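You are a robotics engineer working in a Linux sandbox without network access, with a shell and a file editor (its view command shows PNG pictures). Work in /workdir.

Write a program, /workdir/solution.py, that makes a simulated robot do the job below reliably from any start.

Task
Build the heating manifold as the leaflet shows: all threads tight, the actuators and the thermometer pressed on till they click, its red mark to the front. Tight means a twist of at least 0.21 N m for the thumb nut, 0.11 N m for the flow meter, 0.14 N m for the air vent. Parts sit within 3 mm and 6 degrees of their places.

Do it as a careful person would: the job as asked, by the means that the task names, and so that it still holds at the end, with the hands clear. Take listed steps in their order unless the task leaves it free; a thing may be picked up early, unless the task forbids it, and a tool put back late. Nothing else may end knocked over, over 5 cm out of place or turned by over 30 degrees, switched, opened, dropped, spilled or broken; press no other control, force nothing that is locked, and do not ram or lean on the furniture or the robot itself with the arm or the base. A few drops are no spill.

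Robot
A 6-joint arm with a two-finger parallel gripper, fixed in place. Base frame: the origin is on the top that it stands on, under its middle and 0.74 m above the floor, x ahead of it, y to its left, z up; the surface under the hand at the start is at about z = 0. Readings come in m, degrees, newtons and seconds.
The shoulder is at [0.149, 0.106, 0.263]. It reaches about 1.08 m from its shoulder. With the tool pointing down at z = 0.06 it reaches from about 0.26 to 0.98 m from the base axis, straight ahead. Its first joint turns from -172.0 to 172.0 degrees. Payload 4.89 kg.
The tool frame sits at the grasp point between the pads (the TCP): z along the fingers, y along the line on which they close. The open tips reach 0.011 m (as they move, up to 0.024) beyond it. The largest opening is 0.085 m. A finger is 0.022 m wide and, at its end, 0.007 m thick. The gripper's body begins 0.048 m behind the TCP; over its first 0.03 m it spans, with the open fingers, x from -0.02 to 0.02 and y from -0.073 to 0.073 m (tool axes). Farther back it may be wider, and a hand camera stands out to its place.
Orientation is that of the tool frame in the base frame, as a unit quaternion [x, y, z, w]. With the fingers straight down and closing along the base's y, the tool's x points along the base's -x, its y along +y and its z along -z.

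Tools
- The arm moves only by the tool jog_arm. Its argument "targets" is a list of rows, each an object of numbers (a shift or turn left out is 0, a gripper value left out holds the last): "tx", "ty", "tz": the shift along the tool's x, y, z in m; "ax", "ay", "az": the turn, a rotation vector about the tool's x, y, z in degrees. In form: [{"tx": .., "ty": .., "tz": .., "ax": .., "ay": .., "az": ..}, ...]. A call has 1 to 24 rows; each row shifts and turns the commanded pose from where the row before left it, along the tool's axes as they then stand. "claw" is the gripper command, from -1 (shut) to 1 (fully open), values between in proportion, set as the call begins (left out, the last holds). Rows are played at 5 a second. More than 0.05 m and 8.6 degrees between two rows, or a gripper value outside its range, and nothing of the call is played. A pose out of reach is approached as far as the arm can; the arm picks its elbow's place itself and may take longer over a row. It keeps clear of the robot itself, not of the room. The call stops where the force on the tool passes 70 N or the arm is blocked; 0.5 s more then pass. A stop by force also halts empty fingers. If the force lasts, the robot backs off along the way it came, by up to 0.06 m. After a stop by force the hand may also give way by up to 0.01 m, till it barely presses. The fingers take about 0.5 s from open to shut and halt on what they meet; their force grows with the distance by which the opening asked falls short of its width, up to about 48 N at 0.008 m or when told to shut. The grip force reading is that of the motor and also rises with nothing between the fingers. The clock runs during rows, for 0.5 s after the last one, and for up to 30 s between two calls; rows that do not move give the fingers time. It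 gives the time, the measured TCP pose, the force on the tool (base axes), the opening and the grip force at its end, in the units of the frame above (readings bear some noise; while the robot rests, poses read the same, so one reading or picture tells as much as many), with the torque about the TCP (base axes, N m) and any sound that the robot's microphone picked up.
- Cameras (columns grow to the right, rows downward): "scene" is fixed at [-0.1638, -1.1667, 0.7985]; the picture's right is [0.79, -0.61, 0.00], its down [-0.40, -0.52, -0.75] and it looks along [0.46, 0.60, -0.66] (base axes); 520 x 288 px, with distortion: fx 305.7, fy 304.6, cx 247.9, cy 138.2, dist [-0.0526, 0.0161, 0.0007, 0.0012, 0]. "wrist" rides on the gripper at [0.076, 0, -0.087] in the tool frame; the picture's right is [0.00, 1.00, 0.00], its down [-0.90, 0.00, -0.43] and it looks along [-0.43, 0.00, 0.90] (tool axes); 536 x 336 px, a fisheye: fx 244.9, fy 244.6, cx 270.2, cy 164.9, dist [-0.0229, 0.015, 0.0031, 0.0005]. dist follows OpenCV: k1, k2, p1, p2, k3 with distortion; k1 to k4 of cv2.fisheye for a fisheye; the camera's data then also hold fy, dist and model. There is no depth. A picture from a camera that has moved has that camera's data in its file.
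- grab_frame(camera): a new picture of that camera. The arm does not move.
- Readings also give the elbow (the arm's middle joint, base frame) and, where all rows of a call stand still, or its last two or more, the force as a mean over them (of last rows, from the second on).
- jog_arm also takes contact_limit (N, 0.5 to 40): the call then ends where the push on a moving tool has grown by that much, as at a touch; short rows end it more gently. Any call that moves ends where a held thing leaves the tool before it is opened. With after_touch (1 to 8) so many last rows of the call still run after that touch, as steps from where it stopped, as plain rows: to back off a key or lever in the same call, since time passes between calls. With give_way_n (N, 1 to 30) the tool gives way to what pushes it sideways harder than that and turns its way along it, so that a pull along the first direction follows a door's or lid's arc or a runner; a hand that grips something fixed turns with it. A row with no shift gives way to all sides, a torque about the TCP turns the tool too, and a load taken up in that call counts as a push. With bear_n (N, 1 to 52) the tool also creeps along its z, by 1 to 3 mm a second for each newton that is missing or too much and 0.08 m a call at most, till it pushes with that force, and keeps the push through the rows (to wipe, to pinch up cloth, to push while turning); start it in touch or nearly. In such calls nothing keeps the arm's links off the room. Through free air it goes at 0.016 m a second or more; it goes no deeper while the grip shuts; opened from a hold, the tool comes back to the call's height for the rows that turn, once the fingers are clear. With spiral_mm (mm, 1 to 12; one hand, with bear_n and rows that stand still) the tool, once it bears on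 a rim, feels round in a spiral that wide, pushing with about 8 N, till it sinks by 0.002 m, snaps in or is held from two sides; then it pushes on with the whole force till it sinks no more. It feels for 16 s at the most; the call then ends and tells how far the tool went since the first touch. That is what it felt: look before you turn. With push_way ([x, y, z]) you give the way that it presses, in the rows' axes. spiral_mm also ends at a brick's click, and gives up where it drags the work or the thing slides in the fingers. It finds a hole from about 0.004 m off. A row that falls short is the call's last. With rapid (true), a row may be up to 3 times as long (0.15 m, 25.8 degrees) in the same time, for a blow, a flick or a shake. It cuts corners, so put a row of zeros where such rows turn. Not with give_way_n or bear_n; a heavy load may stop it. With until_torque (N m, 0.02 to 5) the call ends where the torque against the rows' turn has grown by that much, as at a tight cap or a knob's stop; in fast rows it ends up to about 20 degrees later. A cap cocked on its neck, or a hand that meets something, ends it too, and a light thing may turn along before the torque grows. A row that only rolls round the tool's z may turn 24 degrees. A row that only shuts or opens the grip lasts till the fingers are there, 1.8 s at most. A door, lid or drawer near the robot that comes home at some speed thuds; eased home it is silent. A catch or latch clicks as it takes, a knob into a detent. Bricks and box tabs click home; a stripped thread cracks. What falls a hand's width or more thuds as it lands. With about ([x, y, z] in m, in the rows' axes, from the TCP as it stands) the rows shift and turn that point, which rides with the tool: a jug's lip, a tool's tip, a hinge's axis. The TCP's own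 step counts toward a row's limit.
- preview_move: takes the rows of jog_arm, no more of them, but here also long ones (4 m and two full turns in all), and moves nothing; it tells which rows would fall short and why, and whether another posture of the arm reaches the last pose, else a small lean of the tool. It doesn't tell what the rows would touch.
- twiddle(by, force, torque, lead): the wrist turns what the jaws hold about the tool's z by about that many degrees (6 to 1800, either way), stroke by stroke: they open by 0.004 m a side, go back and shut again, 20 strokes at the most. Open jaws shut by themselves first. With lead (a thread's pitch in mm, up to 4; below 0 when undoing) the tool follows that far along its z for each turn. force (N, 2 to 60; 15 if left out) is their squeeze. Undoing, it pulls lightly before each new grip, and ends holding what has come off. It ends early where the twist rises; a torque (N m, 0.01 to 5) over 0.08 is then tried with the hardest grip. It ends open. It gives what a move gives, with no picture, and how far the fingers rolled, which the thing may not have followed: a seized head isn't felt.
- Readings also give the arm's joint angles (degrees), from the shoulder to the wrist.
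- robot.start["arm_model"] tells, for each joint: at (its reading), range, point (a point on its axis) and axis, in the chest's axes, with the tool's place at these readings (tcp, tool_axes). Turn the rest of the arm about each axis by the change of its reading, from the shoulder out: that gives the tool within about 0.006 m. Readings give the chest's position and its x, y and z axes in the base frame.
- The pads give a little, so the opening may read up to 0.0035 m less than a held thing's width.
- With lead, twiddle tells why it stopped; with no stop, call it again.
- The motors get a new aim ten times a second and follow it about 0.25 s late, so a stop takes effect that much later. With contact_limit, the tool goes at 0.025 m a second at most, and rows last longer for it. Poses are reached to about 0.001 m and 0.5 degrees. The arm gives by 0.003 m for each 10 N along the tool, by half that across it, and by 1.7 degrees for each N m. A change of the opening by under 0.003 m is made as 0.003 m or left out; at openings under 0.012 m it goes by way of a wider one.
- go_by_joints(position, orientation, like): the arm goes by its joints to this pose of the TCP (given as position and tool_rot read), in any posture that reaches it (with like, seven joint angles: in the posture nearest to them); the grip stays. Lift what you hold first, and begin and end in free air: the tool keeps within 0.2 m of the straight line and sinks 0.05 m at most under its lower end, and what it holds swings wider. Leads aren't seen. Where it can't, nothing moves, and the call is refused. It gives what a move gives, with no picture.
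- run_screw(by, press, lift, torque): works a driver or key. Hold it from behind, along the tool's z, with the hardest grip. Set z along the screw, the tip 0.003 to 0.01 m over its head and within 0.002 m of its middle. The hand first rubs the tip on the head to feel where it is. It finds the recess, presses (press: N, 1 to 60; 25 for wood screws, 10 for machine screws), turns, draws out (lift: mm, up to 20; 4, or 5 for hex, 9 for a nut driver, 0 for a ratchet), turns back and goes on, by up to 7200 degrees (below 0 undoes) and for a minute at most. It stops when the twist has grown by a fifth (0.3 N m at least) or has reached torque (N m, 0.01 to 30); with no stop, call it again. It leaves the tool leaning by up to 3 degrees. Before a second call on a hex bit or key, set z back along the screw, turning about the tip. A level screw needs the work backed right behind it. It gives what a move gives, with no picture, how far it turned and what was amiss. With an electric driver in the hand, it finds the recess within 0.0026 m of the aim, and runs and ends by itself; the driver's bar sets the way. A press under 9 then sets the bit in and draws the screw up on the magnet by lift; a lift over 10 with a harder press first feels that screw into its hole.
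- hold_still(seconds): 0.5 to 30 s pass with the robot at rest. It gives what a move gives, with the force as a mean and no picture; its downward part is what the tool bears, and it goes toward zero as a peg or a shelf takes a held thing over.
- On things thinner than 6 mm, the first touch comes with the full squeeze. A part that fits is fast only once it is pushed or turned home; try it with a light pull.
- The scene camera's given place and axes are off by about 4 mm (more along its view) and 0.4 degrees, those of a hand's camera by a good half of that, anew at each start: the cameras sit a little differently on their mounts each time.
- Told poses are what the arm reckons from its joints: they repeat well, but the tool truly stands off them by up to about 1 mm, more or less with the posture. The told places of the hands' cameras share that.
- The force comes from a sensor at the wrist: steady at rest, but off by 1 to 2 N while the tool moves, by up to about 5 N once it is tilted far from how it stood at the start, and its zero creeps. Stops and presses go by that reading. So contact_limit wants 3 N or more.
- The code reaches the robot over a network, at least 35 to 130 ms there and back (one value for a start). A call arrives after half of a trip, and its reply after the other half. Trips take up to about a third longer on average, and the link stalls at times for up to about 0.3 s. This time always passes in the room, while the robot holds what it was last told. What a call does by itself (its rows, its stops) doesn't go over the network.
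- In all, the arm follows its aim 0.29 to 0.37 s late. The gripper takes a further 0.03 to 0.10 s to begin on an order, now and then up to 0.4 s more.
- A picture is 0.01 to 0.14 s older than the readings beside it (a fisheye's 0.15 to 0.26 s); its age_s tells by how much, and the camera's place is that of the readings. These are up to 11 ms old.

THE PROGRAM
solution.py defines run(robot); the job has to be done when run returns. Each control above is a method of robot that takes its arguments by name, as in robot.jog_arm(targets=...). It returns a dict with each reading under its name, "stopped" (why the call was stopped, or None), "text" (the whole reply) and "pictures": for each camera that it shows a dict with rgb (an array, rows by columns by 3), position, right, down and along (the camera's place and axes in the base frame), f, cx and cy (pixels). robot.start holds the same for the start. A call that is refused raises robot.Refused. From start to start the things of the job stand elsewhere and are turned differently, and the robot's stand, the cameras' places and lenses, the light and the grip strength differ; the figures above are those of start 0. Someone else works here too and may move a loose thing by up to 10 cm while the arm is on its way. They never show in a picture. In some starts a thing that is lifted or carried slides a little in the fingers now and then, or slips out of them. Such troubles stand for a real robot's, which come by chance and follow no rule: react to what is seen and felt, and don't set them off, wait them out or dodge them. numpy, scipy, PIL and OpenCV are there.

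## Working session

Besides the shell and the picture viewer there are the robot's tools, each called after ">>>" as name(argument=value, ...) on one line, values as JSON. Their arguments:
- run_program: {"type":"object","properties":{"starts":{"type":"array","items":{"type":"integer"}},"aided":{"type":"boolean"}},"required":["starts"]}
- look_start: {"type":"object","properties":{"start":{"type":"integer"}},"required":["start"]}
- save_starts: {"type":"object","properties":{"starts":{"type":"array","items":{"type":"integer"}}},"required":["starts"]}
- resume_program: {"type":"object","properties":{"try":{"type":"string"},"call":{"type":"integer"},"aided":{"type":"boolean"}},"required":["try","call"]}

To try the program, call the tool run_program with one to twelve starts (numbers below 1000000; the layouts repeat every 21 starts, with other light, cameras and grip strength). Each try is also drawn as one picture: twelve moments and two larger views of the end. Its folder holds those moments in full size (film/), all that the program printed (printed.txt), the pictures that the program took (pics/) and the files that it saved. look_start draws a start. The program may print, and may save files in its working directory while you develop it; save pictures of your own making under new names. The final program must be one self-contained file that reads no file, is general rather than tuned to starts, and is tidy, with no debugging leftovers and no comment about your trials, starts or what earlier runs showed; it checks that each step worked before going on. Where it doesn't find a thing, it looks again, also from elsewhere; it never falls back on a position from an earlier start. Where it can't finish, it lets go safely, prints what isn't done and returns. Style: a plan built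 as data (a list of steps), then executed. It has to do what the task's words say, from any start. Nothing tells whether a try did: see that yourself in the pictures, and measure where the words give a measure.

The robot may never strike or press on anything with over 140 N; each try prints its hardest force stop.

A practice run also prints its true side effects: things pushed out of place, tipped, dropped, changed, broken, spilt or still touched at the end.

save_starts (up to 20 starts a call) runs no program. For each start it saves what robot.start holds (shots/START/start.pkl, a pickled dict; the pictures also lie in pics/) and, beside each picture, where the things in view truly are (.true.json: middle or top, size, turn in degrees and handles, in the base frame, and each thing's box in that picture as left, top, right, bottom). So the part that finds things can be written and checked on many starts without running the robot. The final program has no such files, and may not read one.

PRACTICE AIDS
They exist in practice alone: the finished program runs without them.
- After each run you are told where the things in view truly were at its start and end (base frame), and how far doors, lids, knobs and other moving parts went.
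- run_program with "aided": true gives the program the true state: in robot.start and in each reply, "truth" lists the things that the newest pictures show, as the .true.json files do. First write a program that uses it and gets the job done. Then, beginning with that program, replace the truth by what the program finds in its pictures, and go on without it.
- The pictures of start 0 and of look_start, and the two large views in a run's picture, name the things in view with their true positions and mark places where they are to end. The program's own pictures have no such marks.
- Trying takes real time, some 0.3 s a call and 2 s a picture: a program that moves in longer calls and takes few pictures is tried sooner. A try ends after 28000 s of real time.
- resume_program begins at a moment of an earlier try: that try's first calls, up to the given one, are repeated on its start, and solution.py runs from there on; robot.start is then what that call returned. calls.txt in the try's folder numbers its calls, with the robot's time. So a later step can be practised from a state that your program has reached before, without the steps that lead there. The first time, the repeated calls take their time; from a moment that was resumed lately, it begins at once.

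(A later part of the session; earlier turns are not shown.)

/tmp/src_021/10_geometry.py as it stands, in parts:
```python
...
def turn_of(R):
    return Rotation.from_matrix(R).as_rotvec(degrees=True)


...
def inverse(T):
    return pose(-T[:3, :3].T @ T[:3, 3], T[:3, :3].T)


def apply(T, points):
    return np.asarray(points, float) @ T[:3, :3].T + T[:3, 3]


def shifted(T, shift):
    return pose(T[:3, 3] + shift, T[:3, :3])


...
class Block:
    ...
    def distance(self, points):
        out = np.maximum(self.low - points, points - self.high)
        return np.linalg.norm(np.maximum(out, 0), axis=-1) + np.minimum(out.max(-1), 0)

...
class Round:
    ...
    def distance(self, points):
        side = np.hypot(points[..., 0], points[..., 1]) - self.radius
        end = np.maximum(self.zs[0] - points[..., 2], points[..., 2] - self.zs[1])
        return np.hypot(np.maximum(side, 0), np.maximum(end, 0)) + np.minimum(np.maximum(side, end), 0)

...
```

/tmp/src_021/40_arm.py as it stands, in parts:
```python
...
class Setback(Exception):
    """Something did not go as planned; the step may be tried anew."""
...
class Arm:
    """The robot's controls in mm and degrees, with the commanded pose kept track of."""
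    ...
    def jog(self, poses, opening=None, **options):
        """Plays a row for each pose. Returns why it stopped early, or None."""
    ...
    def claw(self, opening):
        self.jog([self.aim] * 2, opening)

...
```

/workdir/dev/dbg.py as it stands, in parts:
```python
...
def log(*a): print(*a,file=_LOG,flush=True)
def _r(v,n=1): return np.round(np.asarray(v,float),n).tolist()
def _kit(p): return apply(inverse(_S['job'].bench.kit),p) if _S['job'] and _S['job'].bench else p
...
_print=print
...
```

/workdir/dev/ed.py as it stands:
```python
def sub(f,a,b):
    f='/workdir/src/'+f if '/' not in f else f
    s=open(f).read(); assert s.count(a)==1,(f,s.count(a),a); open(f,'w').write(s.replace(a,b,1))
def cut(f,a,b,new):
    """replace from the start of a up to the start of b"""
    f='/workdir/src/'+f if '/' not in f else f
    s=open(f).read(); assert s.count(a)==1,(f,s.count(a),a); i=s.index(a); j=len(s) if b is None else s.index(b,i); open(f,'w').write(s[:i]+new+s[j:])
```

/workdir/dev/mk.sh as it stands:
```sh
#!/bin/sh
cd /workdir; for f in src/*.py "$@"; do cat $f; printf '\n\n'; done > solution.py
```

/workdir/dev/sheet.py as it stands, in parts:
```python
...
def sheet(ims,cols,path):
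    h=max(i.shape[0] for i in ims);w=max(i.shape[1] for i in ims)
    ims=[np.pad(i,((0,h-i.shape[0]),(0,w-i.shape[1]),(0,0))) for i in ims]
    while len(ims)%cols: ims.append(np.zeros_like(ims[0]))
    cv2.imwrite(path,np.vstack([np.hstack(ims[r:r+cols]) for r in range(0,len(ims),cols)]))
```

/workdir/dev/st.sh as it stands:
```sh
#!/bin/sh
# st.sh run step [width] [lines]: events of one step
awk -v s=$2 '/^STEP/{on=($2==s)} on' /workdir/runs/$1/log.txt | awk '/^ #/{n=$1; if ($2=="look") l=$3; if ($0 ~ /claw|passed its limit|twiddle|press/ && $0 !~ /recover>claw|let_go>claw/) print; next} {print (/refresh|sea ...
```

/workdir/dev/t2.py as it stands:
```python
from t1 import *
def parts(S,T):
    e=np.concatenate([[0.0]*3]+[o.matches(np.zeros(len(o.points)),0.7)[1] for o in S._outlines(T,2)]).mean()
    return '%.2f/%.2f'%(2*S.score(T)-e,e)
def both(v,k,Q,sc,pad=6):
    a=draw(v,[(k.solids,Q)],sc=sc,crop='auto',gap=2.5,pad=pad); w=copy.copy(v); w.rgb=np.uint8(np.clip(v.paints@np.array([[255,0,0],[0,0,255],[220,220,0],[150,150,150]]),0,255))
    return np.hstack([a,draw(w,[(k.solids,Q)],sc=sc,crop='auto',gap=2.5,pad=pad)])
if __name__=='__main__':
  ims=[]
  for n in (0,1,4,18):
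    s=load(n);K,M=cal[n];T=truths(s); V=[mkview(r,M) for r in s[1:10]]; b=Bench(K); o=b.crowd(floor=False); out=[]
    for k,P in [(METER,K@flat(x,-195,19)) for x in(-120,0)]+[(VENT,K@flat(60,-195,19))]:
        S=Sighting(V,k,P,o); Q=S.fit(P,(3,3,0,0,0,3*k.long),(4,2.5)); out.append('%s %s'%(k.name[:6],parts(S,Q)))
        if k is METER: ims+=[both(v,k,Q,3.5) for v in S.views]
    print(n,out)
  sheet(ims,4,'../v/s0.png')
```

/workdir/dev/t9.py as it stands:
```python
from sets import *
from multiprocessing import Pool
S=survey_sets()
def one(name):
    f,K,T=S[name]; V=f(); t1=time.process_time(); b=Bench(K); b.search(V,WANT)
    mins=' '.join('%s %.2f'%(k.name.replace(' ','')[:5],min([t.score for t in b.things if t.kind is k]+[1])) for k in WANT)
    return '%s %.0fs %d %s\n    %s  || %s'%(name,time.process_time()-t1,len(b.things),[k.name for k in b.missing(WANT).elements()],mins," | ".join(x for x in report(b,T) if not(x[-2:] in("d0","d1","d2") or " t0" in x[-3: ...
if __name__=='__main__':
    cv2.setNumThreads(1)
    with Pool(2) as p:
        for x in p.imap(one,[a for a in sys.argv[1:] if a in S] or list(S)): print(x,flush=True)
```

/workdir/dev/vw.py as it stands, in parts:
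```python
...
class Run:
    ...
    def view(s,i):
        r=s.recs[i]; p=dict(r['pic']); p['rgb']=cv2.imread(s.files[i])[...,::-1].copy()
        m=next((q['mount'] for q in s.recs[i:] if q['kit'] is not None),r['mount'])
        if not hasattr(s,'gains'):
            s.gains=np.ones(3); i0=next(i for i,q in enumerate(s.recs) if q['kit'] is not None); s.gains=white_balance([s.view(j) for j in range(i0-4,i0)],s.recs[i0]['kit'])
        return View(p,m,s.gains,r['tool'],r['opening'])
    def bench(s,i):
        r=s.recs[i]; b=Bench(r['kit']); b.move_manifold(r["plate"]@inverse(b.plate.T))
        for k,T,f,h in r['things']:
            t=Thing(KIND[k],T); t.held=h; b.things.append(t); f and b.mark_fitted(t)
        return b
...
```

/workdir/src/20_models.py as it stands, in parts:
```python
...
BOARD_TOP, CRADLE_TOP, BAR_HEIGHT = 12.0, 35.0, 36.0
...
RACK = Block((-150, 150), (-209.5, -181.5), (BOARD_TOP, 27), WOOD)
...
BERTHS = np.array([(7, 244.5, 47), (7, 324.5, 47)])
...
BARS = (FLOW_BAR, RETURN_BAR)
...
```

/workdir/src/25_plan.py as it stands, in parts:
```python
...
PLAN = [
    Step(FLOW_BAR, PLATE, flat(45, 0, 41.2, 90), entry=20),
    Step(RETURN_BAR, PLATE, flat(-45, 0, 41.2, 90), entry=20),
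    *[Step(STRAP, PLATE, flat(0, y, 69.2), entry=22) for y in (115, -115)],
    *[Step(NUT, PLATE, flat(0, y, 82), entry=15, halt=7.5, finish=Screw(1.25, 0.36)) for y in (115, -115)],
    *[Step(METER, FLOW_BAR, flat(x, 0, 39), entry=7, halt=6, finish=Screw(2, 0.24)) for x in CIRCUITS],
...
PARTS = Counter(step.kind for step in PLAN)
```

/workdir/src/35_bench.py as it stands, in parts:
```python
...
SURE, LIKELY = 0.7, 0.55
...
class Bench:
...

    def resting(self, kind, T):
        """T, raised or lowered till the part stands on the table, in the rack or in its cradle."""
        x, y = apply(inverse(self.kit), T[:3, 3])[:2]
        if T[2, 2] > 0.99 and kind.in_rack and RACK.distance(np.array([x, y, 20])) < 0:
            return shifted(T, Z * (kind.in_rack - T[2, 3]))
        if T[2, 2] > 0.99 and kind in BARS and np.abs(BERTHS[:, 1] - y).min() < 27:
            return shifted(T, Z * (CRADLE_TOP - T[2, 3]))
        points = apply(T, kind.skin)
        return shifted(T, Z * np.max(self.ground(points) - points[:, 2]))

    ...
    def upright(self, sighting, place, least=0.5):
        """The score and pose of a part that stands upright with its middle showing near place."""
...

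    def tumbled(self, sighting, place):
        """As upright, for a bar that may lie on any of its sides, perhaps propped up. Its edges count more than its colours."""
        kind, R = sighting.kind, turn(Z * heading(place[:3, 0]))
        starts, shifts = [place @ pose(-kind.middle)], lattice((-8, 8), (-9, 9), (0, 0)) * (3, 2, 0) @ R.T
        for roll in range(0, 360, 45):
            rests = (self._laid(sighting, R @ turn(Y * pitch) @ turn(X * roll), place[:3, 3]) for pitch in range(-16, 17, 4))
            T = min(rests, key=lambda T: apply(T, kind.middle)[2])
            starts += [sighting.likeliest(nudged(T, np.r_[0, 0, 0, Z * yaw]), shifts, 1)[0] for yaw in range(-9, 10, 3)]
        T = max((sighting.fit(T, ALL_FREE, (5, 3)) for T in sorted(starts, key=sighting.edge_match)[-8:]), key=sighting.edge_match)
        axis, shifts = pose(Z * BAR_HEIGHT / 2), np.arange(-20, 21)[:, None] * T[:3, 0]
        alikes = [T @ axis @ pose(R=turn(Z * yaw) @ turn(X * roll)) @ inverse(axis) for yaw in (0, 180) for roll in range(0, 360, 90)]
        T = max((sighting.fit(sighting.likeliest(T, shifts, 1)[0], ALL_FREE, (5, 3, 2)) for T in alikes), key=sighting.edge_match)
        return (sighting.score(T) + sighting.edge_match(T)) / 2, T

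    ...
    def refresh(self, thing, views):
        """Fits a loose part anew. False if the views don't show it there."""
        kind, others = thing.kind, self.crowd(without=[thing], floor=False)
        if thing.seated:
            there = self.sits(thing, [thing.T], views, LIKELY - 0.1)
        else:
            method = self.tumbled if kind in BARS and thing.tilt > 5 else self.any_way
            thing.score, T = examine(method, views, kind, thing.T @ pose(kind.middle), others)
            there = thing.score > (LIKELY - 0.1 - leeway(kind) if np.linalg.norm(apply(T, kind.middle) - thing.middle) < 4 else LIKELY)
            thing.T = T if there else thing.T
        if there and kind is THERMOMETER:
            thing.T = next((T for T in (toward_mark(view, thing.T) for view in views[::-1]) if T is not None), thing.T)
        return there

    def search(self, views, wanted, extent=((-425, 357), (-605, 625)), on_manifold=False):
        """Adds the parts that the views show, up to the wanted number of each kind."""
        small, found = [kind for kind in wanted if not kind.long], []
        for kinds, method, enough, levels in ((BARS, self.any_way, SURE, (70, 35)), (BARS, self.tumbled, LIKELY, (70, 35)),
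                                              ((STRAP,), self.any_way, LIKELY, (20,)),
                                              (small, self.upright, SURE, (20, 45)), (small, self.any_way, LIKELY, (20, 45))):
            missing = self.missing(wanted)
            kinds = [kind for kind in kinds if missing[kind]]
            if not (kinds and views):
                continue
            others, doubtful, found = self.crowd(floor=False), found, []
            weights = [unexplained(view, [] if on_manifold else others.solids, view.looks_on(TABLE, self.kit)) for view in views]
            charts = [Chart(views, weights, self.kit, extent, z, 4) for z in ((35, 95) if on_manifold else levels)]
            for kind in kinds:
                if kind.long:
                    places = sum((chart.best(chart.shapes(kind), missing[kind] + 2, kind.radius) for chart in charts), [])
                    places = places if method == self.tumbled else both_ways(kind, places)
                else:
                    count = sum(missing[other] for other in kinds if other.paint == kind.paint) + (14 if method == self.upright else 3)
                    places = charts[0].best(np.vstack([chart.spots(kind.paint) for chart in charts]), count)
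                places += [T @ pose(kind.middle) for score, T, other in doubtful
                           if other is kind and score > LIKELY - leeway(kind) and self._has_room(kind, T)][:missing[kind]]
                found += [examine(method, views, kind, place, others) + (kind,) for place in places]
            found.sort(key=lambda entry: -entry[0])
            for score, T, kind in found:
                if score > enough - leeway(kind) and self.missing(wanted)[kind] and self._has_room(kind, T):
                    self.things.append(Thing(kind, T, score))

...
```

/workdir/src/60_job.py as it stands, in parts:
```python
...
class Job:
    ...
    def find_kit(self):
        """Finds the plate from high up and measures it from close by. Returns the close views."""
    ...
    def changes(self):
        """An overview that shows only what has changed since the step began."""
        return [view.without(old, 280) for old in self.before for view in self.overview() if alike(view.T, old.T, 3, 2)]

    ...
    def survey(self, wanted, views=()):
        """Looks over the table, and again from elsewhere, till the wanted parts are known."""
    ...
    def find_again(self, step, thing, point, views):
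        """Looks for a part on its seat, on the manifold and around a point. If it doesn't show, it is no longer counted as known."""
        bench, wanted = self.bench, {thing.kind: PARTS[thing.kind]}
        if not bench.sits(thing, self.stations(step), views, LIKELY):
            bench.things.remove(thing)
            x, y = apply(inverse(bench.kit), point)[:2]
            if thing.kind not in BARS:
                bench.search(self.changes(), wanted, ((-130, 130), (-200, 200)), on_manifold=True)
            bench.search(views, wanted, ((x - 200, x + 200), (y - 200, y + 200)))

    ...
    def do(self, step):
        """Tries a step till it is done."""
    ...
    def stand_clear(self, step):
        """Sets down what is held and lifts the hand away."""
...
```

```bash
cd /workdir/dev; export OMP_NUM_THREADS=1 OPENBLAS_NUM_THREADS=1; cat > e.py <<'E'
from ed import *
cut('35_bench.py','''    def resting(self''','''        points = apply(T, kind.skin)
        return shifted''','''    def in_cradle(self, T):
        """Whether a bar at T is upright and lies along one of the cradles."""
        T = inverse(self.kit) @ T
        return T[2, 2] > 0.99 and abs(T[0, 0]) > 0.98 and np.abs(BERTHS[:, 1] - T[1, 3]).min() < 27

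    def resting(self, kind, T):
        """T, raised or lowered till the part stands on what is under it, in the rack or in its cradle."""
        x, y = apply(inverse(self.kit), T[:3, 3])[:2]
        if T[2, 2] > 0.99 and kind.in_rack and RACK.distance(np.array([x, y, 20])) < 0:
            return shifted(T, Z * (kind.in_rack - T[2, 3]))
        if kind in BARS and self.in_cradle(T):
            return shifted(T, Z * (CRADLE_TOP - T[2, 3]))
''')
sub('35_bench.py','''    def tumbled(self''','''    def cradled(self, sighting, place):
        """As upright, for a bar in a cradle."""
        score, T = self.upright(sighting, place, 0.25) if self.in_cradle(place) else (0.0, place)
        return score * self.in_cradle(T), T

    def tumbled(self''')
sub('35_bench.py','''            method = self.tumbled if kind in BARS and thing.tilt > 5 else self.any_way
''','''            method = self.any_way if kind not in BARS else self.cradled if self.in_cradle(thing.T) else self.tumbled
''')
sub('35_bench.py','(BARS, self.any_way, SURE, (70, 35))','(BARS, self.cradled, SURE, (70,))')
sub('60_job.py','''            if thing.kind not in BARS:
                bench.search(self.changes()''','''            bench.search(self.changes()''')
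E
python e.py; python t9.py 2>&1 | cut -c1-200 | tail -50
```

```text
016_start1 32s 20 []
    flowb 0.60 retur 0.72 clamp 0.80 thumb 0.78 flowm 0.77 lockr 0.74 airve 0.78 therm 0.83 adapt 0.73 valve 0.70  || 
016_start13 29s 20 []
    flowb 0.59 retur 0.71 clamp 0.76 thumb 0.70 flowm 0.81 lockr 0.77 airve 0.77 therm 0.80 adapt 0.73 valve 0.71  || 
016_start2 7s 20 []
    flowb 0.64 retur 0.71 clamp 0.80 thumb 0.81 flowm 0.82 lockr 0.76 airve 0.75 therm 0.84 adapt 0.74 valve 0.72  || 
016_start3 8s 20 []
    flowb 0.62 retur 0.72 clamp 0.82 thumb 0.69 flowm 0.82 lockr 0.80 airve 0.78 therm 0.83 adapt 0.74 valve 0.75  || 
016_start4 13s 20 []
    flowb 0.66 retur 0.74 clamp 0.72 thumb 0.68 flowm 0.85 lockr 0.79 airve 0.84 therm 0.85 adapt 0.79 valve 0.70  || 
016_start5 37s 20 []
    flowb 0.53 retur 0.66 clamp 0.64 thumb 0.64 flowm 0.73 lockr 0.74 airve 0.71 therm 0.80 adapt 0.70 valve 0.60  || 
016_start9 10s 20 []
    flowb 0.63 retur 0.70 clamp 0.81 thumb 0.70 flowm 0.72 lockr 0.70 airve 0.79 therm 0.71 adapt 0.73 valve 0.84  || 
018_start0 8s 20 []
    flowb 0.66 retur 0.70 clamp 0.81 thumb 0.79 flowm 0.80 lockr 0.78 airve 0.82 therm 0.85 adapt 0.77 valve 0.76  || 
018_start1 30s 20 []
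    flowb 0.60 retur 0.71 clamp 0.77 thumb 0.80 flowm 0.79 lockr 0.74 airve 0.76 therm 0.82 adapt 0.72 valve 0.71  || 
018_start10 5s 20 []
    flowb 0.66 retur 0.77 clamp 0.73 thumb 0.78 flowm 0.79 lockr 0.80 airve 0.80 therm 0.82 adapt 0.77 valve 0.75  || 
018_start11 31s 20 []
    flowb 0.62 retur 0.73 clamp 0.83 thumb 0.80 flowm 0.78 lockr 0.82 airve 0.82 therm 0.85 adapt 0.77 valve 0.75  || 
018_start3 8s 20 []
    flowb 0.62 retur 0.73 clamp 0.82 thumb 0.68 flowm 0.83 lockr 0.80 airve 0.80 therm 0.83 adapt 0.73 valve 0.75  || 
018_start4 9s 20 []
    flowb 0.67 retur 0.71 clamp 0.73 thumb 0.72 flowm 0.84 lockr 0.80 airve 0.85 therm 0.86 adapt 0.79 valve 0.71  || 
018_start6 7s 20 []
    flowb 0.63 retur 0.75 clamp 0.82 thumb 0.75 flowm 0.77 lockr 0.78 airve 0.77 therm 0.83 adapt 0.72 valve 0.76  || 
018_start8 34s 20 []
    flowb 0.55 retur 0.68 clamp 0.76 thumb 0.68 flowm 0.77 lockr 0.77 airve 0.73 therm 0.81 adapt 0.67 valve 0.70  || 
019_start0 7s 20 []
    flowb 0.66 retur 0.70 clamp 0.77 thumb 0.80 flowm 0.80 lockr 0.77 airve 0.83 therm 0.85 adapt 0.79 valve 0.79  || 
019_start12 7s 20 []
    flowb 0.66 retur 0.74 clamp 0.79 thumb 0.78 flowm 0.80 lockr 0.81 airve 0.81 therm 0.90 adapt 0.70 valve 0.75  || 
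019_start14 35s 20 []
    flowb 0.61 retur 0.70 clamp 0.80 thumb 0.75 flowm 0.81 lockr 0.77 airve 0.78 therm 0.85 adapt 0.70 valve 0.73  || 
019_start3 8s 20 []
    flowb 0.64 retur 0.72 clamp 0.83 thumb 0.68 flowm 0.83 lockr 0.79 airve 0.79 therm 0.84 adapt 0.73 valve 0.75  || 
019_start4 15s 20 []
    flowb 0.66 retur 0.74 clamp 0.74 thumb 0.68 flowm 0.81 lockr 0.80 airve 0.83 therm 0.86 adapt 0.76 valve 0.70  || 
019_start6 8s 20 []
    flowb 0.64 retur 0.73 clamp 0.82 thumb 0.75 flowm 0.78 lockr 0.79 airve 0.78 therm 0.83 adapt 0.71 valve 0.75  || 
020_start10 5s 20 []
    flowb 0.65 retur 0.76 clamp 0.73 thumb 0.80 flowm 0.81 lockr 0.80 airve 0.82 therm 0.85 adapt 0.76 valve 0.74  || 
020_start15 6s 20 []
    flowb 0.63 retur 0.74 clamp 0.82 thumb 0.78 flowm 0.85 lockr 0.81 airve 0.82 therm 0.85 adapt 0.77 valve 0.77  || 
020_start16 5s 20 []
    flowb 0.64 retur 0.75 clamp 0.80 thumb 0.79 flowm 0.79 lockr 0.79 airve 0.81 therm 0.86 adapt 0.79 valve 0.72  || 
020_start8 35s 20 []
    flowb 0.56 retur 0.67 clamp 0.72 thumb 0.66 flowm 0.77 lockr 0.76 airve 0.72 therm 0.80 adapt 0.67 valve 0.71  || 
```

```bash
cd /workdir/dev; python - <<'E'
from ed import *
sub('35_bench.py','(BARS, self.cradled, SURE, (70,))','(BARS, self.cradled, LIKELY, (70,))')
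E
cat > drop.py <<'E'
# practice only: lets parts go while they are carried
DROP=dict(p=1,steps=(0,1),last=1,over=False,most=1,fails=1,seed=0)
_D={'rng':None,'done':set(),'count':0}
_follow=Arm.follow
def _f(self,poses,opening=None,rest=1):
    j=_S['job']; names=[f.name for f in traceback.extract_stack()]
    if j and j.held and names[-3:-1]==['insert','travel'] and len(poses)>8 and _S['step'] in _D['steps'] and _S['step'] not in _D['done']:
        _D['done'].add(_S['step'])
        ks=[k for k in range(1,len(poses)-2) if not DROP['over'] or (np.abs(_kit(poses[k][:3,3])[:2])<(75,135)).all() and np.linalg.norm((poses[k]-poses[-1])[:2,3])>15]
        if ks and _D['rng'].random()<DROP['p']:
            k=int(_D['rng'].choice(ks)); self.jog(poses[:k])
            try: self.jog(poses[k:k+2],j.width+14)
            except Setback: pass
            log('DROPPED',j.held.kind.name,k,len(poses),_r(_kit(self.T[:3,3]),0)); _D['n']=_S['step']
            self.claw(j.width-j.held.kind.squeeze); raise Setback('dropped')
    return _follow(self,poses,opening,rest)
Arm.follow=_f
ATTEMPTS=7
def _run(robot):
    _D['rng']=np.random.default_rng(int(robot.start['pictures']['wrist']['rgb'].sum())+DROP['seed'])
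    _D['steps']=_D['rng'].permutation(DROP['steps'])[:DROP['most']].tolist()
    job=Job(robot); job.survey(PARTS,job.find_kit()); failed=set(); out=[]
    job.arm.deadline=3000
    try:
      for k,step in enumerate(PLAN[:min(DROP['last'],max(_D['steps']))+1]):
        if {4:2,5:3,9:6,10:7,11:8,17:14,18:15,19:16}.get(k) in failed or failed&{0,1} or len(failed)>=DROP['fails']: continue
        try: job.do(step); ok=True
        except (Setback,robot.Refused) as e:
            ok=False; failed.add(k); log('FAILED',k,e); job.stand_clear(step)
        if _D.get('n')==k or not ok: out.append('%d%s%s'%(k,'d'*(_D.get('n')==k),'+' if ok else '-FAIL'))
    except OutOfTime: out.append('time')
    job.stand_clear(None); _print(' '.join(out))
_p2=print
def print(*a,**k):
    if 'file' in k: return _print(*a,**k)
    _print('SAYS',*a,file=_LOG,flush=True)
E
cd ..; dev/mk.sh dev/dbg.py dev/drop.py
```

```text
(no output)
```

>>> run_program(starts=[1,3,8,9,10,11,15,16], aided=true)

```text
start 1: the program ran to its end; ended at 378 s after 170 calls; force stops 0; side effects: none; picture: runs/022_start1/film.png
truly, at the start (base frame, m): flow bar middle [0.318, -0.225, 0.052], turned 0.0 degrees; return bar middle [0.318, -0.145, 0.051], turned 0.0 degrees; clamp strap middle [0.237, -0.065, 0.019], turned -90.0 degrees; clamp strap middle [0.444, -0.014, 0.013], turned 22.0 degrees; lock ring middle [0.234, -0.725, 0.023], turned -136.0 degrees; adapter ring middle [0.068, -0.704, 0.006], turned -30.0 degrees; lock ring middle [0.126, -0.51, 0.015], turned -56.0 degrees; adapter ring middle [0.48, -0.858, 0.018], turned -86.0 degrees; lock ring middle [0.35, -0.712, 0.023], turned -12.0 degrees; adapter ring middle [0.405, -0.787, 0.018], turned 175.0 degrees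; thumb nut middle [0.489, -0.791, 0.02], turned -58.0 degrees; thumb nut middle [0.322, -0.788, 0.02], turned -85.0 degrees; flow meter middle [0.2, -0.665, 0.05], turned -90.0 degrees; valve actuator middle [0.23, -0.87, 0.038], turned -90.0 degrees; flow meter middle [0.26, -0.665, 0.05], turned -90.0 degrees; valve actuator middle [0.32, -0.87, 0.038], turned -90.0 degrees
truly, at the end (base frame, m): flow bar middle [0.442, -0.327, 0.045], turned -68.0 degrees; return bar middle [0.318, -0.145, 0.051], turned 0.0 degrees; clamp strap middle [0.237, -0.065, 0.019], turned -90.0 degrees; clamp strap middle [0.444, -0.014, 0.013], turned 23.0 degrees; lock ring middle [0.234, -0.725, 0.023], turned -136.0 degrees; adapter ring middle [0.068, -0.704, 0.006], turned -30.0 degrees; lock ring middle [0.126, -0.51, 0.015], turned -56.0 degrees; adapter ring middle [0.48, -0.858, 0.018], turned -86.0 degrees; lock ring middle [0.35, -0.712, 0.023], turned -12.0 degrees; adapter ring middle [0.405, -0.787, 0.018], turned 175.0 degrees; thumb nut middle [0.489, -0.791, 0.02], turned -58.0 degrees; thumb nut middle [0.322, -0.788, 0.02], turned -85.0 degrees; flow meter middle [0.2, -0.665, 0.05], turned -90.0 degrees; valve actuator middle [0.23, -0.87, 0.038], turned -90.0 degrees; flow meter middle [0.26, -0.665, 0.05], turned -90.0 degrees; valve actuator middle [0.32, -0.87, 0.038], turned -90.0 degrees
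0d-FAIL

start 3: the program ran to its end; ended at 148 s after 85 calls; force stops 0; side effects: none; picture: runs/022_start3/film.png
truly, at the start (base frame, m): flow bar middle [0.318, -0.275, 0.052], turned 0.0 degrees; return bar middle [0.318, -0.195, 0.051], turned 0.0 degrees; clamp strap middle [0.237, -0.115, 0.019], turned -90.0 degrees; clamp strap middle [0.451, -0.098, 0.013], turned 160.0 degrees; lock ring middle [0.116, -0.558, 0.015], turned 93.0 degrees; adapter ring middle [0.063, -0.821, 0.006], turned 137.0 degrees; lock ring middle [0.125, -0.905, 0.011], turned 152.0 degrees; adapter ring middle [0.432, -0.84, 0.018], turned 145.0 degrees; lock ring middle [0.284, -0.865, 0.023], turned -14.0 degrees; adapter ring middle [0.489, -0.917, 0.018], turned -22.0 degrees; thumb nut middle [0.375, -0.764, 0.02], turned -29.0 degrees; thumb nut middle [0.315, -0.781, 0.02], turned 1.0 degrees; flow meter middle [0.2, -0.715, 0.05], turned -90.0 degrees; valve actuator middle [0.23, -0.92, 0.038], turned -90.0 degrees; flow meter middle [0.26, -0.715, 0.05], turned -90.0 degrees; valve actuator middle [0.32, -0.92, 0.038], turned -90.0 degrees
truly, at the end (base frame, m): flow bar middle [0.355, -0.319, 0.041], turned -19.0 degrees; return bar middle [0.317, -0.195, 0.051], turned 0.0 degrees; clamp strap middle [0.237, -0.115, 0.019], turned -90.0 degrees; clamp strap middle [0.451, -0.098, 0.013], turned 160.0 degrees; lock ring middle [0.116, -0.558, 0.015], turned 93.0 degrees; adapter ring middle [0.063, -0.821, 0.006], turned 137.0 degrees; lock ring middle [0.125, -0.905, 0.011], turned 152.0 degrees; adapter ring middle [0.432, -0.84, 0.018], turned 145.0 degrees; lock ring middle [0.284, -0.865, 0.023], turned -14.0 degrees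; adapter ring middle [0.489, -0.917, 0.018], turned -22.0 degrees; thumb nut middle [0.375, -0.764, 0.02], turned -29.0 degrees; thumb nut middle [0.315, -0.781, 0.02], turned 1.0 degrees; flow meter middle [0.2, -0.715, 0.05], turned -90.0 degrees; valve actuator middle [0.23, -0.92, 0.038], turned -90.0 degrees; flow meter middle [0.26, -0.715, 0.05], turned -90.0 degrees; valve actuator middle [0.32, -0.92, 0.038], turned -90.0 degrees
0d-FAIL

start 8: the program ran to its end; ended at 154 s after 101 calls; force stops 0; side effects: none; picture: runs/022_start8/film.png
truly, at the start (base frame, m): flow bar middle [0.318, -0.275, 0.052], turned 0.0 degrees; return bar middle [0.318, -0.195, 0.051], turned 0.0 degrees; clamp strap middle [0.237, -0.115, 0.019], turned -90.0 degrees; clamp strap middle [0.433, -0.064, 0.013], turned -172.0 degrees; lock ring middle [0.124, -0.804, 0.011], turned -37.0 degrees; adapter ring middle [0.051, -0.617, 0.006], turned -90.0 degrees; lock ring middle [0.167, -0.599, 0.023], turned -160.0 degrees; adapter ring middle [0.32, -0.847, 0.018], turned -90.0 degrees; lock ring middle [0.319, -0.78, 0.023], turned -90.0 degrees; adapter ring middle [0.427, -0.84, 0.018], turned 72.0 degrees; thumb nut middle [0.367, -0.774, 0.02], turned -156.0 degrees; thumb nut middle [0.486, -0.923, 0.02], turned -113.0 degrees; flow meter middle [0.2, -0.715, 0.05], turned -90.0 degrees; valve actuator middle [0.239, -0.919, 0.038], turned 13.0 degrees; flow meter middle [0.26, -0.715, 0.05], turned -90.0 degrees; valve actuator middle [0.32, -0.92, 0.038], turned -90.0 degrees
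truly, at the end (base frame, m): flow bar middle [0.365, -0.511, 0.058], turned -90.0 degrees; return bar middle [0.275, -0.511, 0.057], turned -90.0 degrees; clamp strap middle [0.237, -0.115, 0.019], turned -90.0 degrees; clamp strap middle [0.433, -0.064, 0.013], turned -172.0 degrees; lock ring middle [0.124, -0.804, 0.011], turned -37.0 degrees; adapter ring middle [0.051, -0.617, 0.006], turned -90.0 degrees; lock ring middle [0.167, -0.599, 0.023], turned -160.0 degrees; adapter ring middle [0.32, -0.847, 0.018], turned -90.0 degrees; lock ring middle [0.319, -0.78, 0.023], turned -90.0 degrees; adapter ring middle [0.427, -0.84, 0.018], turned 72.0 degrees; thumb nut middle [0.367, -0.774, 0.02], turned -156.0 degrees; thumb nut middle [0.486, -0.923, 0.02], turned -113.0 degrees; flow meter middle [0.2, -0.715, 0.05], turned -90.0 degrees; valve actuator middle [0.239, -0.919, 0.038], turned 13.0 degrees; flow meter middle [0.26, -0.715, 0.05], turned -90.0 degrees; valve actuator middle [0.32, -0.92, 0.038], turned -90.0 degrees
1d+

start 9: the program ran to its end; ended at 722 s after 288 calls; force stops 0; side effects: none; picture: runs/022_start9/film.png
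truly, at the start (base frame, m): flow bar middle [0.419, 0.03, 0.052], turned 45.0 degrees; return bar middle [0.362, 0.087, 0.051], turned 45.0 degrees; clamp strap middle [0.378, -0.192, 0.013], turned 99.0 degrees; clamp strap middle [0.329, 0.209, 0.013], turned -153.0 degrees; lock ring middle [0.549, -0.329, 0.023], turned 82.0 degrees; adapter ring middle [0.73, -0.506, 0.018], turned -29.0 degrees; lock ring middle [0.615, -0.437, 0.011], turned 24.0 degrees; adapter ring middle [0.773, -0.35, 0.018], turned -58.0 degrees; lock ring middle [1.039, -0.326, 0.015], turned 88.0 degrees; adapter ring middle [0.919, -0.235, 0.018], turned -151.0 degrees; thumb nut middle [0.825, -0.295, 0.02], turned 129.0 degrees; thumb nut middle [0.875, -0.202, 0.02], turned -135.0 degrees; flow meter middle [0.647, -0.364, 0.05], turned -45.0 degrees; valve actuator middle [0.813, -0.488, 0.038], turned -45.0 degrees; flow meter middle [0.689, -0.322, 0.05], turned -45.0 degrees; valve actuator middle [0.877, -0.424, 0.038], turned -45.0 degrees
truly, at the end (base frame, m): flow bar middle [0.56, 0.04, 0.036], turned -19.0 degrees; return bar middle [0.362, 0.087, 0.051], turned 45.0 degrees; clamp strap middle [0.378, -0.192, 0.013], turned 99.0 degrees; clamp strap middle [0.329, 0.209, 0.013], turned -153.0 degrees; lock ring middle [0.549, -0.329, 0.023], turned 82.0 degrees; adapter ring middle [0.73, -0.506, 0.018], turned -29.0 degrees; lock ring middle [0.615, -0.437, 0.011], turned 24.0 degrees; adapter ring middle [0.773, -0.35, 0.018], turned -58.0 degrees; lock ring middle [1.039, -0.326, 0.015], turned 88.0 degrees; adapter ring middle [0.919, -0.235, 0.018], turned -151.0 degrees; thumb nut middle [0.825, -0.295, 0.02], turned 129.0 degrees; thumb nut middle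 [0.875, -0.202, 0.02], turned -135.0 degrees; flow meter middle [0.647, -0.364, 0.05], turned -45.0 degrees; valve actuator middle [0.813, -0.488, 0.038], turned -45.0 degrees; flow meter middle [0.689, -0.322, 0.05], turned -45.0 degrees; valve actuator middle [0.877, -0.424, 0.038], turned -45.0 degrees
0d-FAIL

start 10: the program ran to its end; ended at 178 s after 104 calls; force stops 0; side effects: none; picture: runs/022_start10/film.png
truly, at the start (base frame, m): flow bar middle [0.318, -0.275, 0.052], turned 0.0 degrees; return bar middle [0.318, -0.195, 0.051], turned 0.0 degrees; clamp strap middle [0.237, -0.115, 0.019], turned -90.0 degrees; clamp strap middle [0.456, -0.076, 0.01], turned -107.0 degrees; lock ring middle [0.106, -0.646, 0.011], turned -92.0 degrees; adapter ring middle [0.002, -0.864, 0.006], turned -14.0 degrees; lock ring middle [0.115, -0.711, 0.011], turned -48.0 degrees; adapter ring middle [0.32, -0.847, 0.018], turned -90.0 degrees; lock ring middle [0.31, -0.762, 0.023], turned 0.0 degrees; adapter ring middle [0.446, -0.853, 0.018], turned -166.0 degrees; thumb nut middle [0.385, -0.798, 0.02], turned -109.0 degrees; thumb nut middle [0.448, -0.78, 0.02], turned -90.0 degrees; flow meter middle [0.2, -0.715, 0.05], turned -90.0 degrees; valve actuator middle [0.246, -0.923, 0.038], turned 90.0 degrees; flow meter middle [0.26, -0.715, 0.05], turned -90.0 degrees; valve actuator middle [0.32, -0.92, 0.038], turned -90.0 degrees
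truly, at the end (base frame, m): flow bar middle [0.365, -0.511, 0.058], turned -90.0 degrees; return bar middle [0.275, -0.511, 0.057], turned -90.0 degrees; clamp strap middle [0.237, -0.115, 0.019], turned -90.0 degrees; clamp strap middle [0.456, -0.076, 0.01], turned -107.0 degrees; lock ring middle [0.106, -0.646, 0.011], turned -92.0 degrees; adapter ring middle [0.002, -0.864, 0.006], turned -14.0 degrees; lock ring middle [0.115, -0.711, 0.011], turned -48.0 degrees; adapter ring middle [0.32, -0.847, 0.018], turned -90.0 degrees; lock ring middle [0.31, -0.762, 0.023], turned 0.0 degrees; adapter ring middle [0.446, -0.853, 0.018], turned -166.0 degrees; thumb nut middle [0.385, -0.798, 0.02], turned -109.0 degrees; thumb nut middle [0.448, -0.78, 0.02], turned -90.0 degrees; flow meter middle [0.2, -0.715, 0.05], turned -90.0 degrees; valve actuator middle [0.246, -0.923, 0.038], turned 90.0 degrees; flow meter middle [0.26, -0.715, 0.05], turned -90.0 degrees; valve actuator middle [0.32, -0.92, 0.038], turned -90.0 degrees
1d+

start 11: the program ran to its end; ended at 208 s after 111 calls; force stops 0; side effects: none; picture: runs/022_start11/film.png
truly, at the start (base frame, m): flow bar middle [0.318, -0.175, 0.052], turned 0.0 degrees; return bar middle [0.318, -0.095, 0.051], turned 0.0 degrees; clamp strap middle [0.237, -0.015, 0.019], turned -90.0 degrees; clamp strap middle [0.429, 0.006, 0.013], turned 140.0 degrees; lock ring middle [0.182, -0.391, 0.023], turned 27.0 degrees; adapter ring middle [0.144, -0.703, 0.016], turned -57.0 degrees; lock ring middle [0.106, -0.395, 0.011], turned 38.0 degrees; adapter ring middle [0.32, -0.747, 0.018], turned -90.0 degrees; lock ring middle [0.319, -0.68, 0.023], turned -90.0 degrees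; adapter ring middle [0.432, -0.754, 0.018], turned -102.0 degrees; thumb nut middle [0.446, -0.701, 0.02], turned -6.0 degrees; thumb nut middle [0.499, -0.72, 0.013], turned -144.0 degrees; flow meter middle [0.2, -0.615, 0.05], turned -90.0 degrees; valve actuator middle [0.218, -0.81, 0.038], turned 6.0 degrees; flow meter middle [0.26, -0.615, 0.05], turned -90.0 degrees; valve actuator middle [0.32, -0.82, 0.038], turned -90.0 degrees
truly, at the end (base frame, m): flow bar middle [0.365, -0.41, 0.058], turned -90.0 degrees; return bar middle [0.275, -0.411, 0.057], turned -90.0 degrees; clamp strap middle [0.237, -0.015, 0.019], turned -90.0 degrees; clamp strap middle [0.429, 0.006, 0.013], turned 140.0 degrees; lock ring middle [0.182, -0.391, 0.023], turned 27.0 degrees; adapter ring middle [0.144, -0.703, 0.016], turned -57.0 degrees; lock ring middle [0.106, -0.395, 0.011], turned 38.0 degrees; adapter ring middle [0.32, -0.747, 0.018], turned -90.0 degrees; lock ring middle [0.319, -0.68, 0.023], turned -90.0 degrees; adapter ring middle [0.432, -0.754, 0.018], turned -102.0 degrees; thumb nut middle [0.446, -0.701, 0.02], turned -6.0 degrees; thumb nut middle [0.499, -0.72, 0.013], turned -144.0 degrees; flow meter middle [0.2, -0.615, 0.05], turned -90.0 degrees; valve actuator middle [0.218, -0.81, 0.038], turned 6.0 degrees; flow meter middle [0.26, -0.615, 0.05], turned -90.0 degrees; valve actuator middle [0.32, -0.82, 0.038], turned -90.0 degrees
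1d+

start 15: the program ran to its end; ended at 153 s after 103 calls; force stops 0; side effects: none; picture: runs/022_start15/film.png
truly, at the start (base frame, m): flow bar middle [0.318, -0.275, 0.052], turned 0.0 degrees; return bar middle [0.318, -0.195, 0.051], turned 0.0 degrees; clamp strap middle [0.245, -0.069, 0.013], turned 14.0 degrees; clamp strap middle [0.435, -0.068, 0.013], turned -129.0 degrees; lock ring middle [0.097, -0.526, 0.011], turned -53.0 degrees; adapter ring middle [0.168, -0.54, 0.018], turned -161.0 degrees; lock ring middle [0.126, -0.689, 0.015], turned 87.0 degrees; adapter ring middle [0.391, -0.853, 0.018], turned -174.0 degrees; lock ring middle [0.319, -0.78, 0.023], turned -90.0 degrees; adapter ring middle [0.473, -0.884, 0.018], turned 175.0 degrees; thumb nut middle [0.477, -0.823, 0.02], turned 92.0 degrees; thumb nut middle [0.432, -0.775, 0.02], turned -76.0 degrees; flow meter middle [0.2, -0.715, 0.05], turned -90.0 degrees; valve actuator middle [0.23, -0.92, 0.038], turned -90.0 degrees; flow meter middle [0.26, -0.715, 0.05], turned -90.0 degrees; valve actuator middle [0.32, -0.92, 0.038], turned -90.0 degrees
truly, at the end (base frame, m): flow bar middle [0.365, -0.511, 0.058], turned -90.0 degrees; return bar middle [0.275, -0.51, 0.057], turned -90.0 degrees; clamp strap middle [0.245, -0.069, 0.013], turned 14.0 degrees; clamp strap middle [0.435, -0.068, 0.013], turned -129.0 degrees; lock ring middle [0.097, -0.526, 0.011], turned -53.0 degrees; adapter ring middle [0.168, -0.54, 0.018], turned -161.0 degrees; lock ring middle [0.126, -0.689, 0.015], turned 87.0 degrees; adapter ring middle [0.391, -0.853, 0.018], turned -174.0 degrees; lock ring middle [0.319, -0.78, 0.023], turned -90.0 degrees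; adapter ring middle [0.473, -0.884, 0.018], turned 175.0 degrees; thumb nut middle [0.477, -0.823, 0.02], turned 92.0 degrees; thumb nut middle [0.432, -0.775, 0.02], turned -76.0 degrees; flow meter middle [0.2, -0.715, 0.05], turned -90.0 degrees; valve actuator middle [0.23, -0.92, 0.038], turned -90.0 degrees; flow meter middle [0.26, -0.715, 0.05], turned -90.0 degrees; valve actuator middle [0.32, -0.92, 0.038], turned -90.0 degrees
1d+

start 16: the program ran to its end; ended at 395 s after 210 calls; force stops 0; side effects: none; picture: runs/022_start16/film.png
truly, at the start (base frame, m): flow bar middle [0.318, -0.275, 0.052], turned 0.0 degrees; return bar middle [0.318, -0.195, 0.051], turned 0.0 degrees; clamp strap middle [0.254, -0.331, 0.019], turned 97.0 degrees; clamp strap middle [0.394, -0.086, 0.013], turned 167.0 degrees; lock ring middle [0.113, -0.803, 0.011], turned -87.0 degrees; adapter ring middle [0.093, -0.624, 0.006], turned 178.0 degrees; lock ring middle [0.164, -0.789, 0.023], turned -19.0 degrees; adapter ring middle [0.321, -0.769, 0.018], turned 166.0 degrees; lock ring middle [0.487, -0.836, 0.023], turned 41.0 degrees; adapter ring middle [0.392, -0.832, 0.018], turned 10.0 degrees; thumb nut middle [0.386, -0.78, 0.02], turned -90.0 degrees; thumb nut middle [0.448, -0.78, 0.02], turned -90.0 degrees; flow meter middle [0.2, -0.715, 0.05], turned -90.0 degrees; valve actuator middle [0.23, -0.92, 0.038], turned -90.0 degrees; flow meter middle [0.26, -0.715, 0.05], turned -90.0 degrees; valve actuator middle [0.31, -0.905, 0.038], turned 60.0 degrees
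truly, at the end (base frame, m): flow bar middle [0.36, -0.512, 0.058], turned -90.0 degrees; return bar middle [0.27, -0.51, 0.057], turned -90.0 degrees; clamp strap middle [0.254, -0.331, 0.019], turned 97.0 degrees; clamp strap middle [0.394, -0.086, 0.013], turned 167.0 degrees; lock ring middle [0.113, -0.803, 0.011], turned -87.0 degrees; adapter ring middle [0.093, -0.624, 0.006], turned 178.0 degrees; lock ring middle [0.164, -0.789, 0.023], turned -19.0 degrees; adapter ring middle [0.321, -0.769, 0.018], turned 166.0 degrees; lock ring middle [0.487, -0.836, 0.023], turned 41.0 degrees; adapter ring middle [0.392, -0.832, 0.018], turned 10.0 degrees; thumb nut middle [0.386, -0.78, 0.02], turned -90.0 degrees; thumb nut middle [0.448, -0.78, 0.02], turned -90.0 degrees; flow meter middle [0.2, -0.715, 0.05], turned -90.0 degrees; valve actuator middle [0.23, -0.92, 0.038], turned -90.0 degrees; flow meter middle [0.26, -0.715, 0.05], turned -90.0 degrees; valve actuator middle [0.31, -0.905, 0.038], turned 60.0 degrees
1d+
```

```bash
cd /workdir; for s in 1 3 9; do echo "== $s"; dev/st.sh 022_start$s 0 120 24; done; echo == 16; dev/st.sh 022_start16 1 120 30;  for s in 8 10 11 15; do echo "== $s"; dev/st.sh 022_start$s 1 120 40 | grep -E "DROP|search|took|!!"; done
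```

```text
== 1
STEP 0 flow bar cpu 10
 v12 r 0.62 [8,245,61] true-est [0.6,0,0.1] tilt 0/0
 #39 t55 take>claw [7.7,245.1,71.2] r-62 l0 F [-1,1,1] w36.0/35 
 took lean 0 cost 0 in hand [0.2,0,36.1]
DROPPED flow bar 11 20 [37,60,173]
 #44 t62 insert>travel>claw [36.6,60.6,172.6] r-1 l0 F [0,-1,0] w27.7/0 
!! dropped
 v14 sits no 0.27
 v15 search 1 missing ['flow bar'] 
 v15 search 2 missing [] flow b 0.59 [120,132,38] t146
 v16 r 0.66 [119,133,38] true-est [2.4,-1.5,-0.4] tilt 146/145
 v17 r 0.52 [119,134,39] true-est [2.3,-1.7,-1.6] tilt 146/145
!! there is none that the hand can get at
 v18 r 0.54 [119,134,39] true-est [2.3,-1.7,-1.6] tilt 146/145
 v20 r 0.70 [121,131,37] true-est [0.6,0.7,0.2] tilt 146/145
!! there is none that the hand can get at
 v25 search 5 missing ['flow bar'] return 0.70 [7,325,61] t0 | clamp 0.83 [-83,405,18] t0 | clamp 0.83 [123,458,16] t7 |
 v31 search 11 missing [] clamp 0.83 [-83,405,18] t0 | clamp 0.83 [123,458,16] t7 | flow m 0.87 [-119,-195,50] t0 | flow
 v32 r 0.51 [118,130,37] true-est [3.1,1.4,0.4] tilt 146/145
 v34 r 0.68 [121,131,37] true-est [0.6,0.8,0.7] tilt 146/145
!! there is none that the hand can get at
 v35 r 0.63 [120,134,37] true-est [-6.2,16.7,1] tilt 146/145
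 v36 r 0.65 [120,133,36] true-est [1.3,-1,1.2] tilt 145/145
!! there is none that the hand can get at
== 3
STEP 0 flow bar cpu 13
 v12 r 0.64 [8,245,61] true-est [1.1,-0.1,0.1] tilt 0/0
 #39 t60 take>claw [8.7,244.5,70.8] r-66 l0 F [0,0,1] w36.0/36 
 took lean 0 cost 0 in hand [0.5,0,35.7]
DROPPED flow bar 8 20 [27,122,174]
 #44 t66 insert>travel>claw [27.3,122.1,173.7] r-24 l0 F [0,0,0] w27.6/0 
!! dropped
 v14 sits no 0.31
 v15 search 1 missing [] flow b 0.61 [45,193,57] t94
 v15 search 2 missing [] flow b 0.61 [45,193,57] t94
 v16 r 0.72 [48,207,41] true-est [1,-1.1,-0.4] tilt 91/91
 v17 r 0.65 [48,207,40] true-est [1.3,-1.3,0.2] tilt 91/91
 v18 r 0.65 [48,207,40] true-est [1.3,-1.3,0.2] tilt 91/91
 #72 t131 take>claw [21.4,204.5,56.6] r-45 l5 F [0,0,1] w64.8/41 
 took lean 90 cost 121 in hand [-25.7,-14,14.5]
!! there is no place to put it down
!! there is no place to put it down
!! there is no place to put it down
!! there is no place to put it down
!! there is no place to put it down
!! there is no place to put it down
FAILED 0 the flow bar could not be fitted
SAYS cpu 46
== 9
STEP 0 flow bar cpu 20
 v12 r 0.65 [8,246,61] true-est [-1,-1,0.1] tilt 0/0
 #40 t68 take>claw [7.7,245.9,71.2] r-60 l1 F [-1,1,1] w36.0/32 
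 took lean 0 cost 0 in hand [0.1,0,36.2]
DROPPED flow bar 11 20 [37,61,175]
 #45 t75 insert>travel>claw [36.9,61.2,174.3] r0 l1 F [0,0,1] w26.4/0 
!! dropped
 v14 sits no 0.31
 v15 search 0 missing ['flow bar'] 
 v15 search 2 missing ['flow bar'] 
 v20 search 5 missing ['flow bar'] 
 v26 search 11 missing [] flow b 0.51 [113,135,21] t90
 v27 r 0.52 [112,138,22] true-est [-29.3,-2.1,13] tilt 95/117
 v28 r 0.30 [112,138,22] true-est [-29.3,-1.1,13] tilt 95/116
 v30 r 0.38 [112,138,22] true-est [-29.3,-1.1,13] tilt 95/116
 v30 sits no 0.34
 v31 search 1 missing [] flow b 0.49 [109,188,42] t177
 v31 search 2 missing [] flow b 0.49 [109,188,42] t177
!! it isn't where it was
 v32 r 0.35 [109,188,42] true-est [11.3,-25.7,-15.1] tilt 177/116
 v34 r 0.35 [109,188,42] true-est [11.3,-25.7,-15.1] tilt 177/116
 v34 sits no 0.30
 v35 search 0 missing ['flow bar'] 
 v35 search 2 missing ['flow bar'] 
== 16
STEP 1 return bar cpu 11
 v16 r 0.68 [6,325,61] true-est [0.7,-0.1,-0.9] tilt 0/0
 #67 t106 take>claw [6.4,325.8,71.4] r-60 l0 F [0,0,1] w35.9/30 
 took lean 0 cost 0 in hand [0.1,0,36.4]
DROPPED return bar 11 22 [-27,116,174]
 #72 t113 insert>travel>claw [-27.3,115.6,174.1] r-16 l0 F [0,1,0] w26.9/0 
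!! dropped
 v18 sits no 0.27
 v19 search 1 missing [] return 0.63 [86,218,42] t82
 v19 search 2 missing [] return 0.63 [86,218,42] t82
 v20 r 0.48 [86,218,42] true-est [11.1,4.7,-1.8] tilt 82/113
 v22 r 0.56 [88,218,35] true-est [9.1,4.6,3.7] tilt 87/113
 v23 r 0.53 [88,219,34] true-est [9.4,4.2,4.1] tilt 87/113
 #102 t179 take>claw [68.9,237,52.1] r4 l3 F [2,2,3] w68.5/36 
 took lean 90 cost 127 in hand [-24.8,-16.5,18.1]
!! it slipped out of the fingers
 v25 sits no 0.28
 v26 search 1 missing ['return bar'] 
 v26 search 2 missing [] return 0.68 [68,228,35] t119
 v27 r 0.71 [67,228,36] true-est [2,0.4,0.4] tilt 118/117
 v28 r 0.72 [67,228,34] true-est [1.8,0.4,2.2] tilt 116/117
 v29 r 0.72 [67,228,34] true-est [1.8,0.4,2.2] tilt 116/117
 #132 t261 take>claw [62.8,252.5,49.9] r-3 l26 F [4,0,2] w66.8/29 
 took lean 90 cost 121 in hand [-24.6,16.5,13]
 v30 r 0.49 [7,325,64] true-est [-1,-7,-0.9] tilt 35/22
 v32 r 0.53 [7,325,64] true-est [-1,-7,-0.9] tilt 35/22
 v32 sits no 0.31
 v33 search 1 missing ['return bar'] 
 v33 search 2 missing [] return 0.54 [7,317,61] t0
!! it isn't where it was
== 8
 took lean 0 cost 0 in hand [0.1,0,36.6]
DROPPED return bar 5 22 [-3,256,175]
!! dropped
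 v19 search 0 missing ['return bar'] 
 v19 search 2 missing [] return 0.49 [5,304,60] t0
 took lean 0 cost 0 in hand [-0.7,0,36]
== 10
 took lean 0 cost 0 in hand [0,0,37]
DROPPED return bar 15 22 [-39,22,173]
!! dropped
 v19 search 1 missing [] return 0.65 [-30,57,69] t20
 v19 search 2 missing [] return 0.65 [-30,57,69] t20
 took lean 30 cost 57 in hand [15.4,0,39.4]
== 11
 took lean 6 cost 6 in hand [-3.3,0,38.2]
DROPPED return bar 8 23 [-14,194,176]
!! dropped
 v19 search 1 missing ['return bar'] 
 v19 search 2 missing [] return 0.65 [-10,233,62] t5
 took lean 0 cost 0 in hand [-0.1,0,35.9]
== 15
 took lean 0 cost 0 in hand [0,0,36.3]
DROPPED return bar 5 22 [-5,255,174]
!! dropped
 v19 search 1 missing ['return bar'] 
 v19 search 2 missing [] return 0.62 [4,315,60] t0
 took lean 0 cost 0 in hand [-0.1,0,36.2]
```

```bash
cd /workdir/dev; export OMP_NUM_THREADS=1 OPENBLAS_NUM_THREADS=1; cat > a.py <<'E'
from vw import *
ims=[]
for s,idx in ((1,(15,16)),(9,(15,27)),(16,(19,20,30,31))):
    R=Run(f'022_start{s}')
    for i in idx: ims.append(cv2.resize(R.view(i).rgb[:,40:500,::-1],None,fx=0.66,fy=0.66,interpolation=cv2.INTER_AREA))
sheet(ims,4,'../v/s0.png')
for s in (9,8,1):
    R=Run(f'022_start{s}'); K=R.recs[-1]['kit']
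    for i,r in enumerate(R.recs[:22]):
        if 'overview' in r['who']: T=inverse(K)@R.view(i).T; print(s,i,r['who'][:20],np.round(T[:3,3],1),np.round(turn_of(T[:3,:3]),1))
E
python a.py
```

```text
9 11 overview>look_at [-14.9  -8.7 340. ] [155.6 -89.5  -0.4]
9 15 recover>find_again>c [-11.6  -9.6 341.4] [155.6 -89.2  -1.5]
8 11 overview>look_at [-19.1  -4.6 334.9] [154.  -90.1   2.4]
8 15 overview>look_at [-19.1  -5.9 336.5] [154.9 -89.4   1.8]
8 19 recover>find_again>c [-21.6  -4.3 335.9] [154.5 -90.1   2.8]
1 11 overview>look_at [-22.1  -7.6 339. ] [ 1.555e+02 -8.980e+01  1.000e-01]
1 15 recover>find_again>c [-20.3  -8.4 338.1] [155.4 -89.2  -0.2]
```

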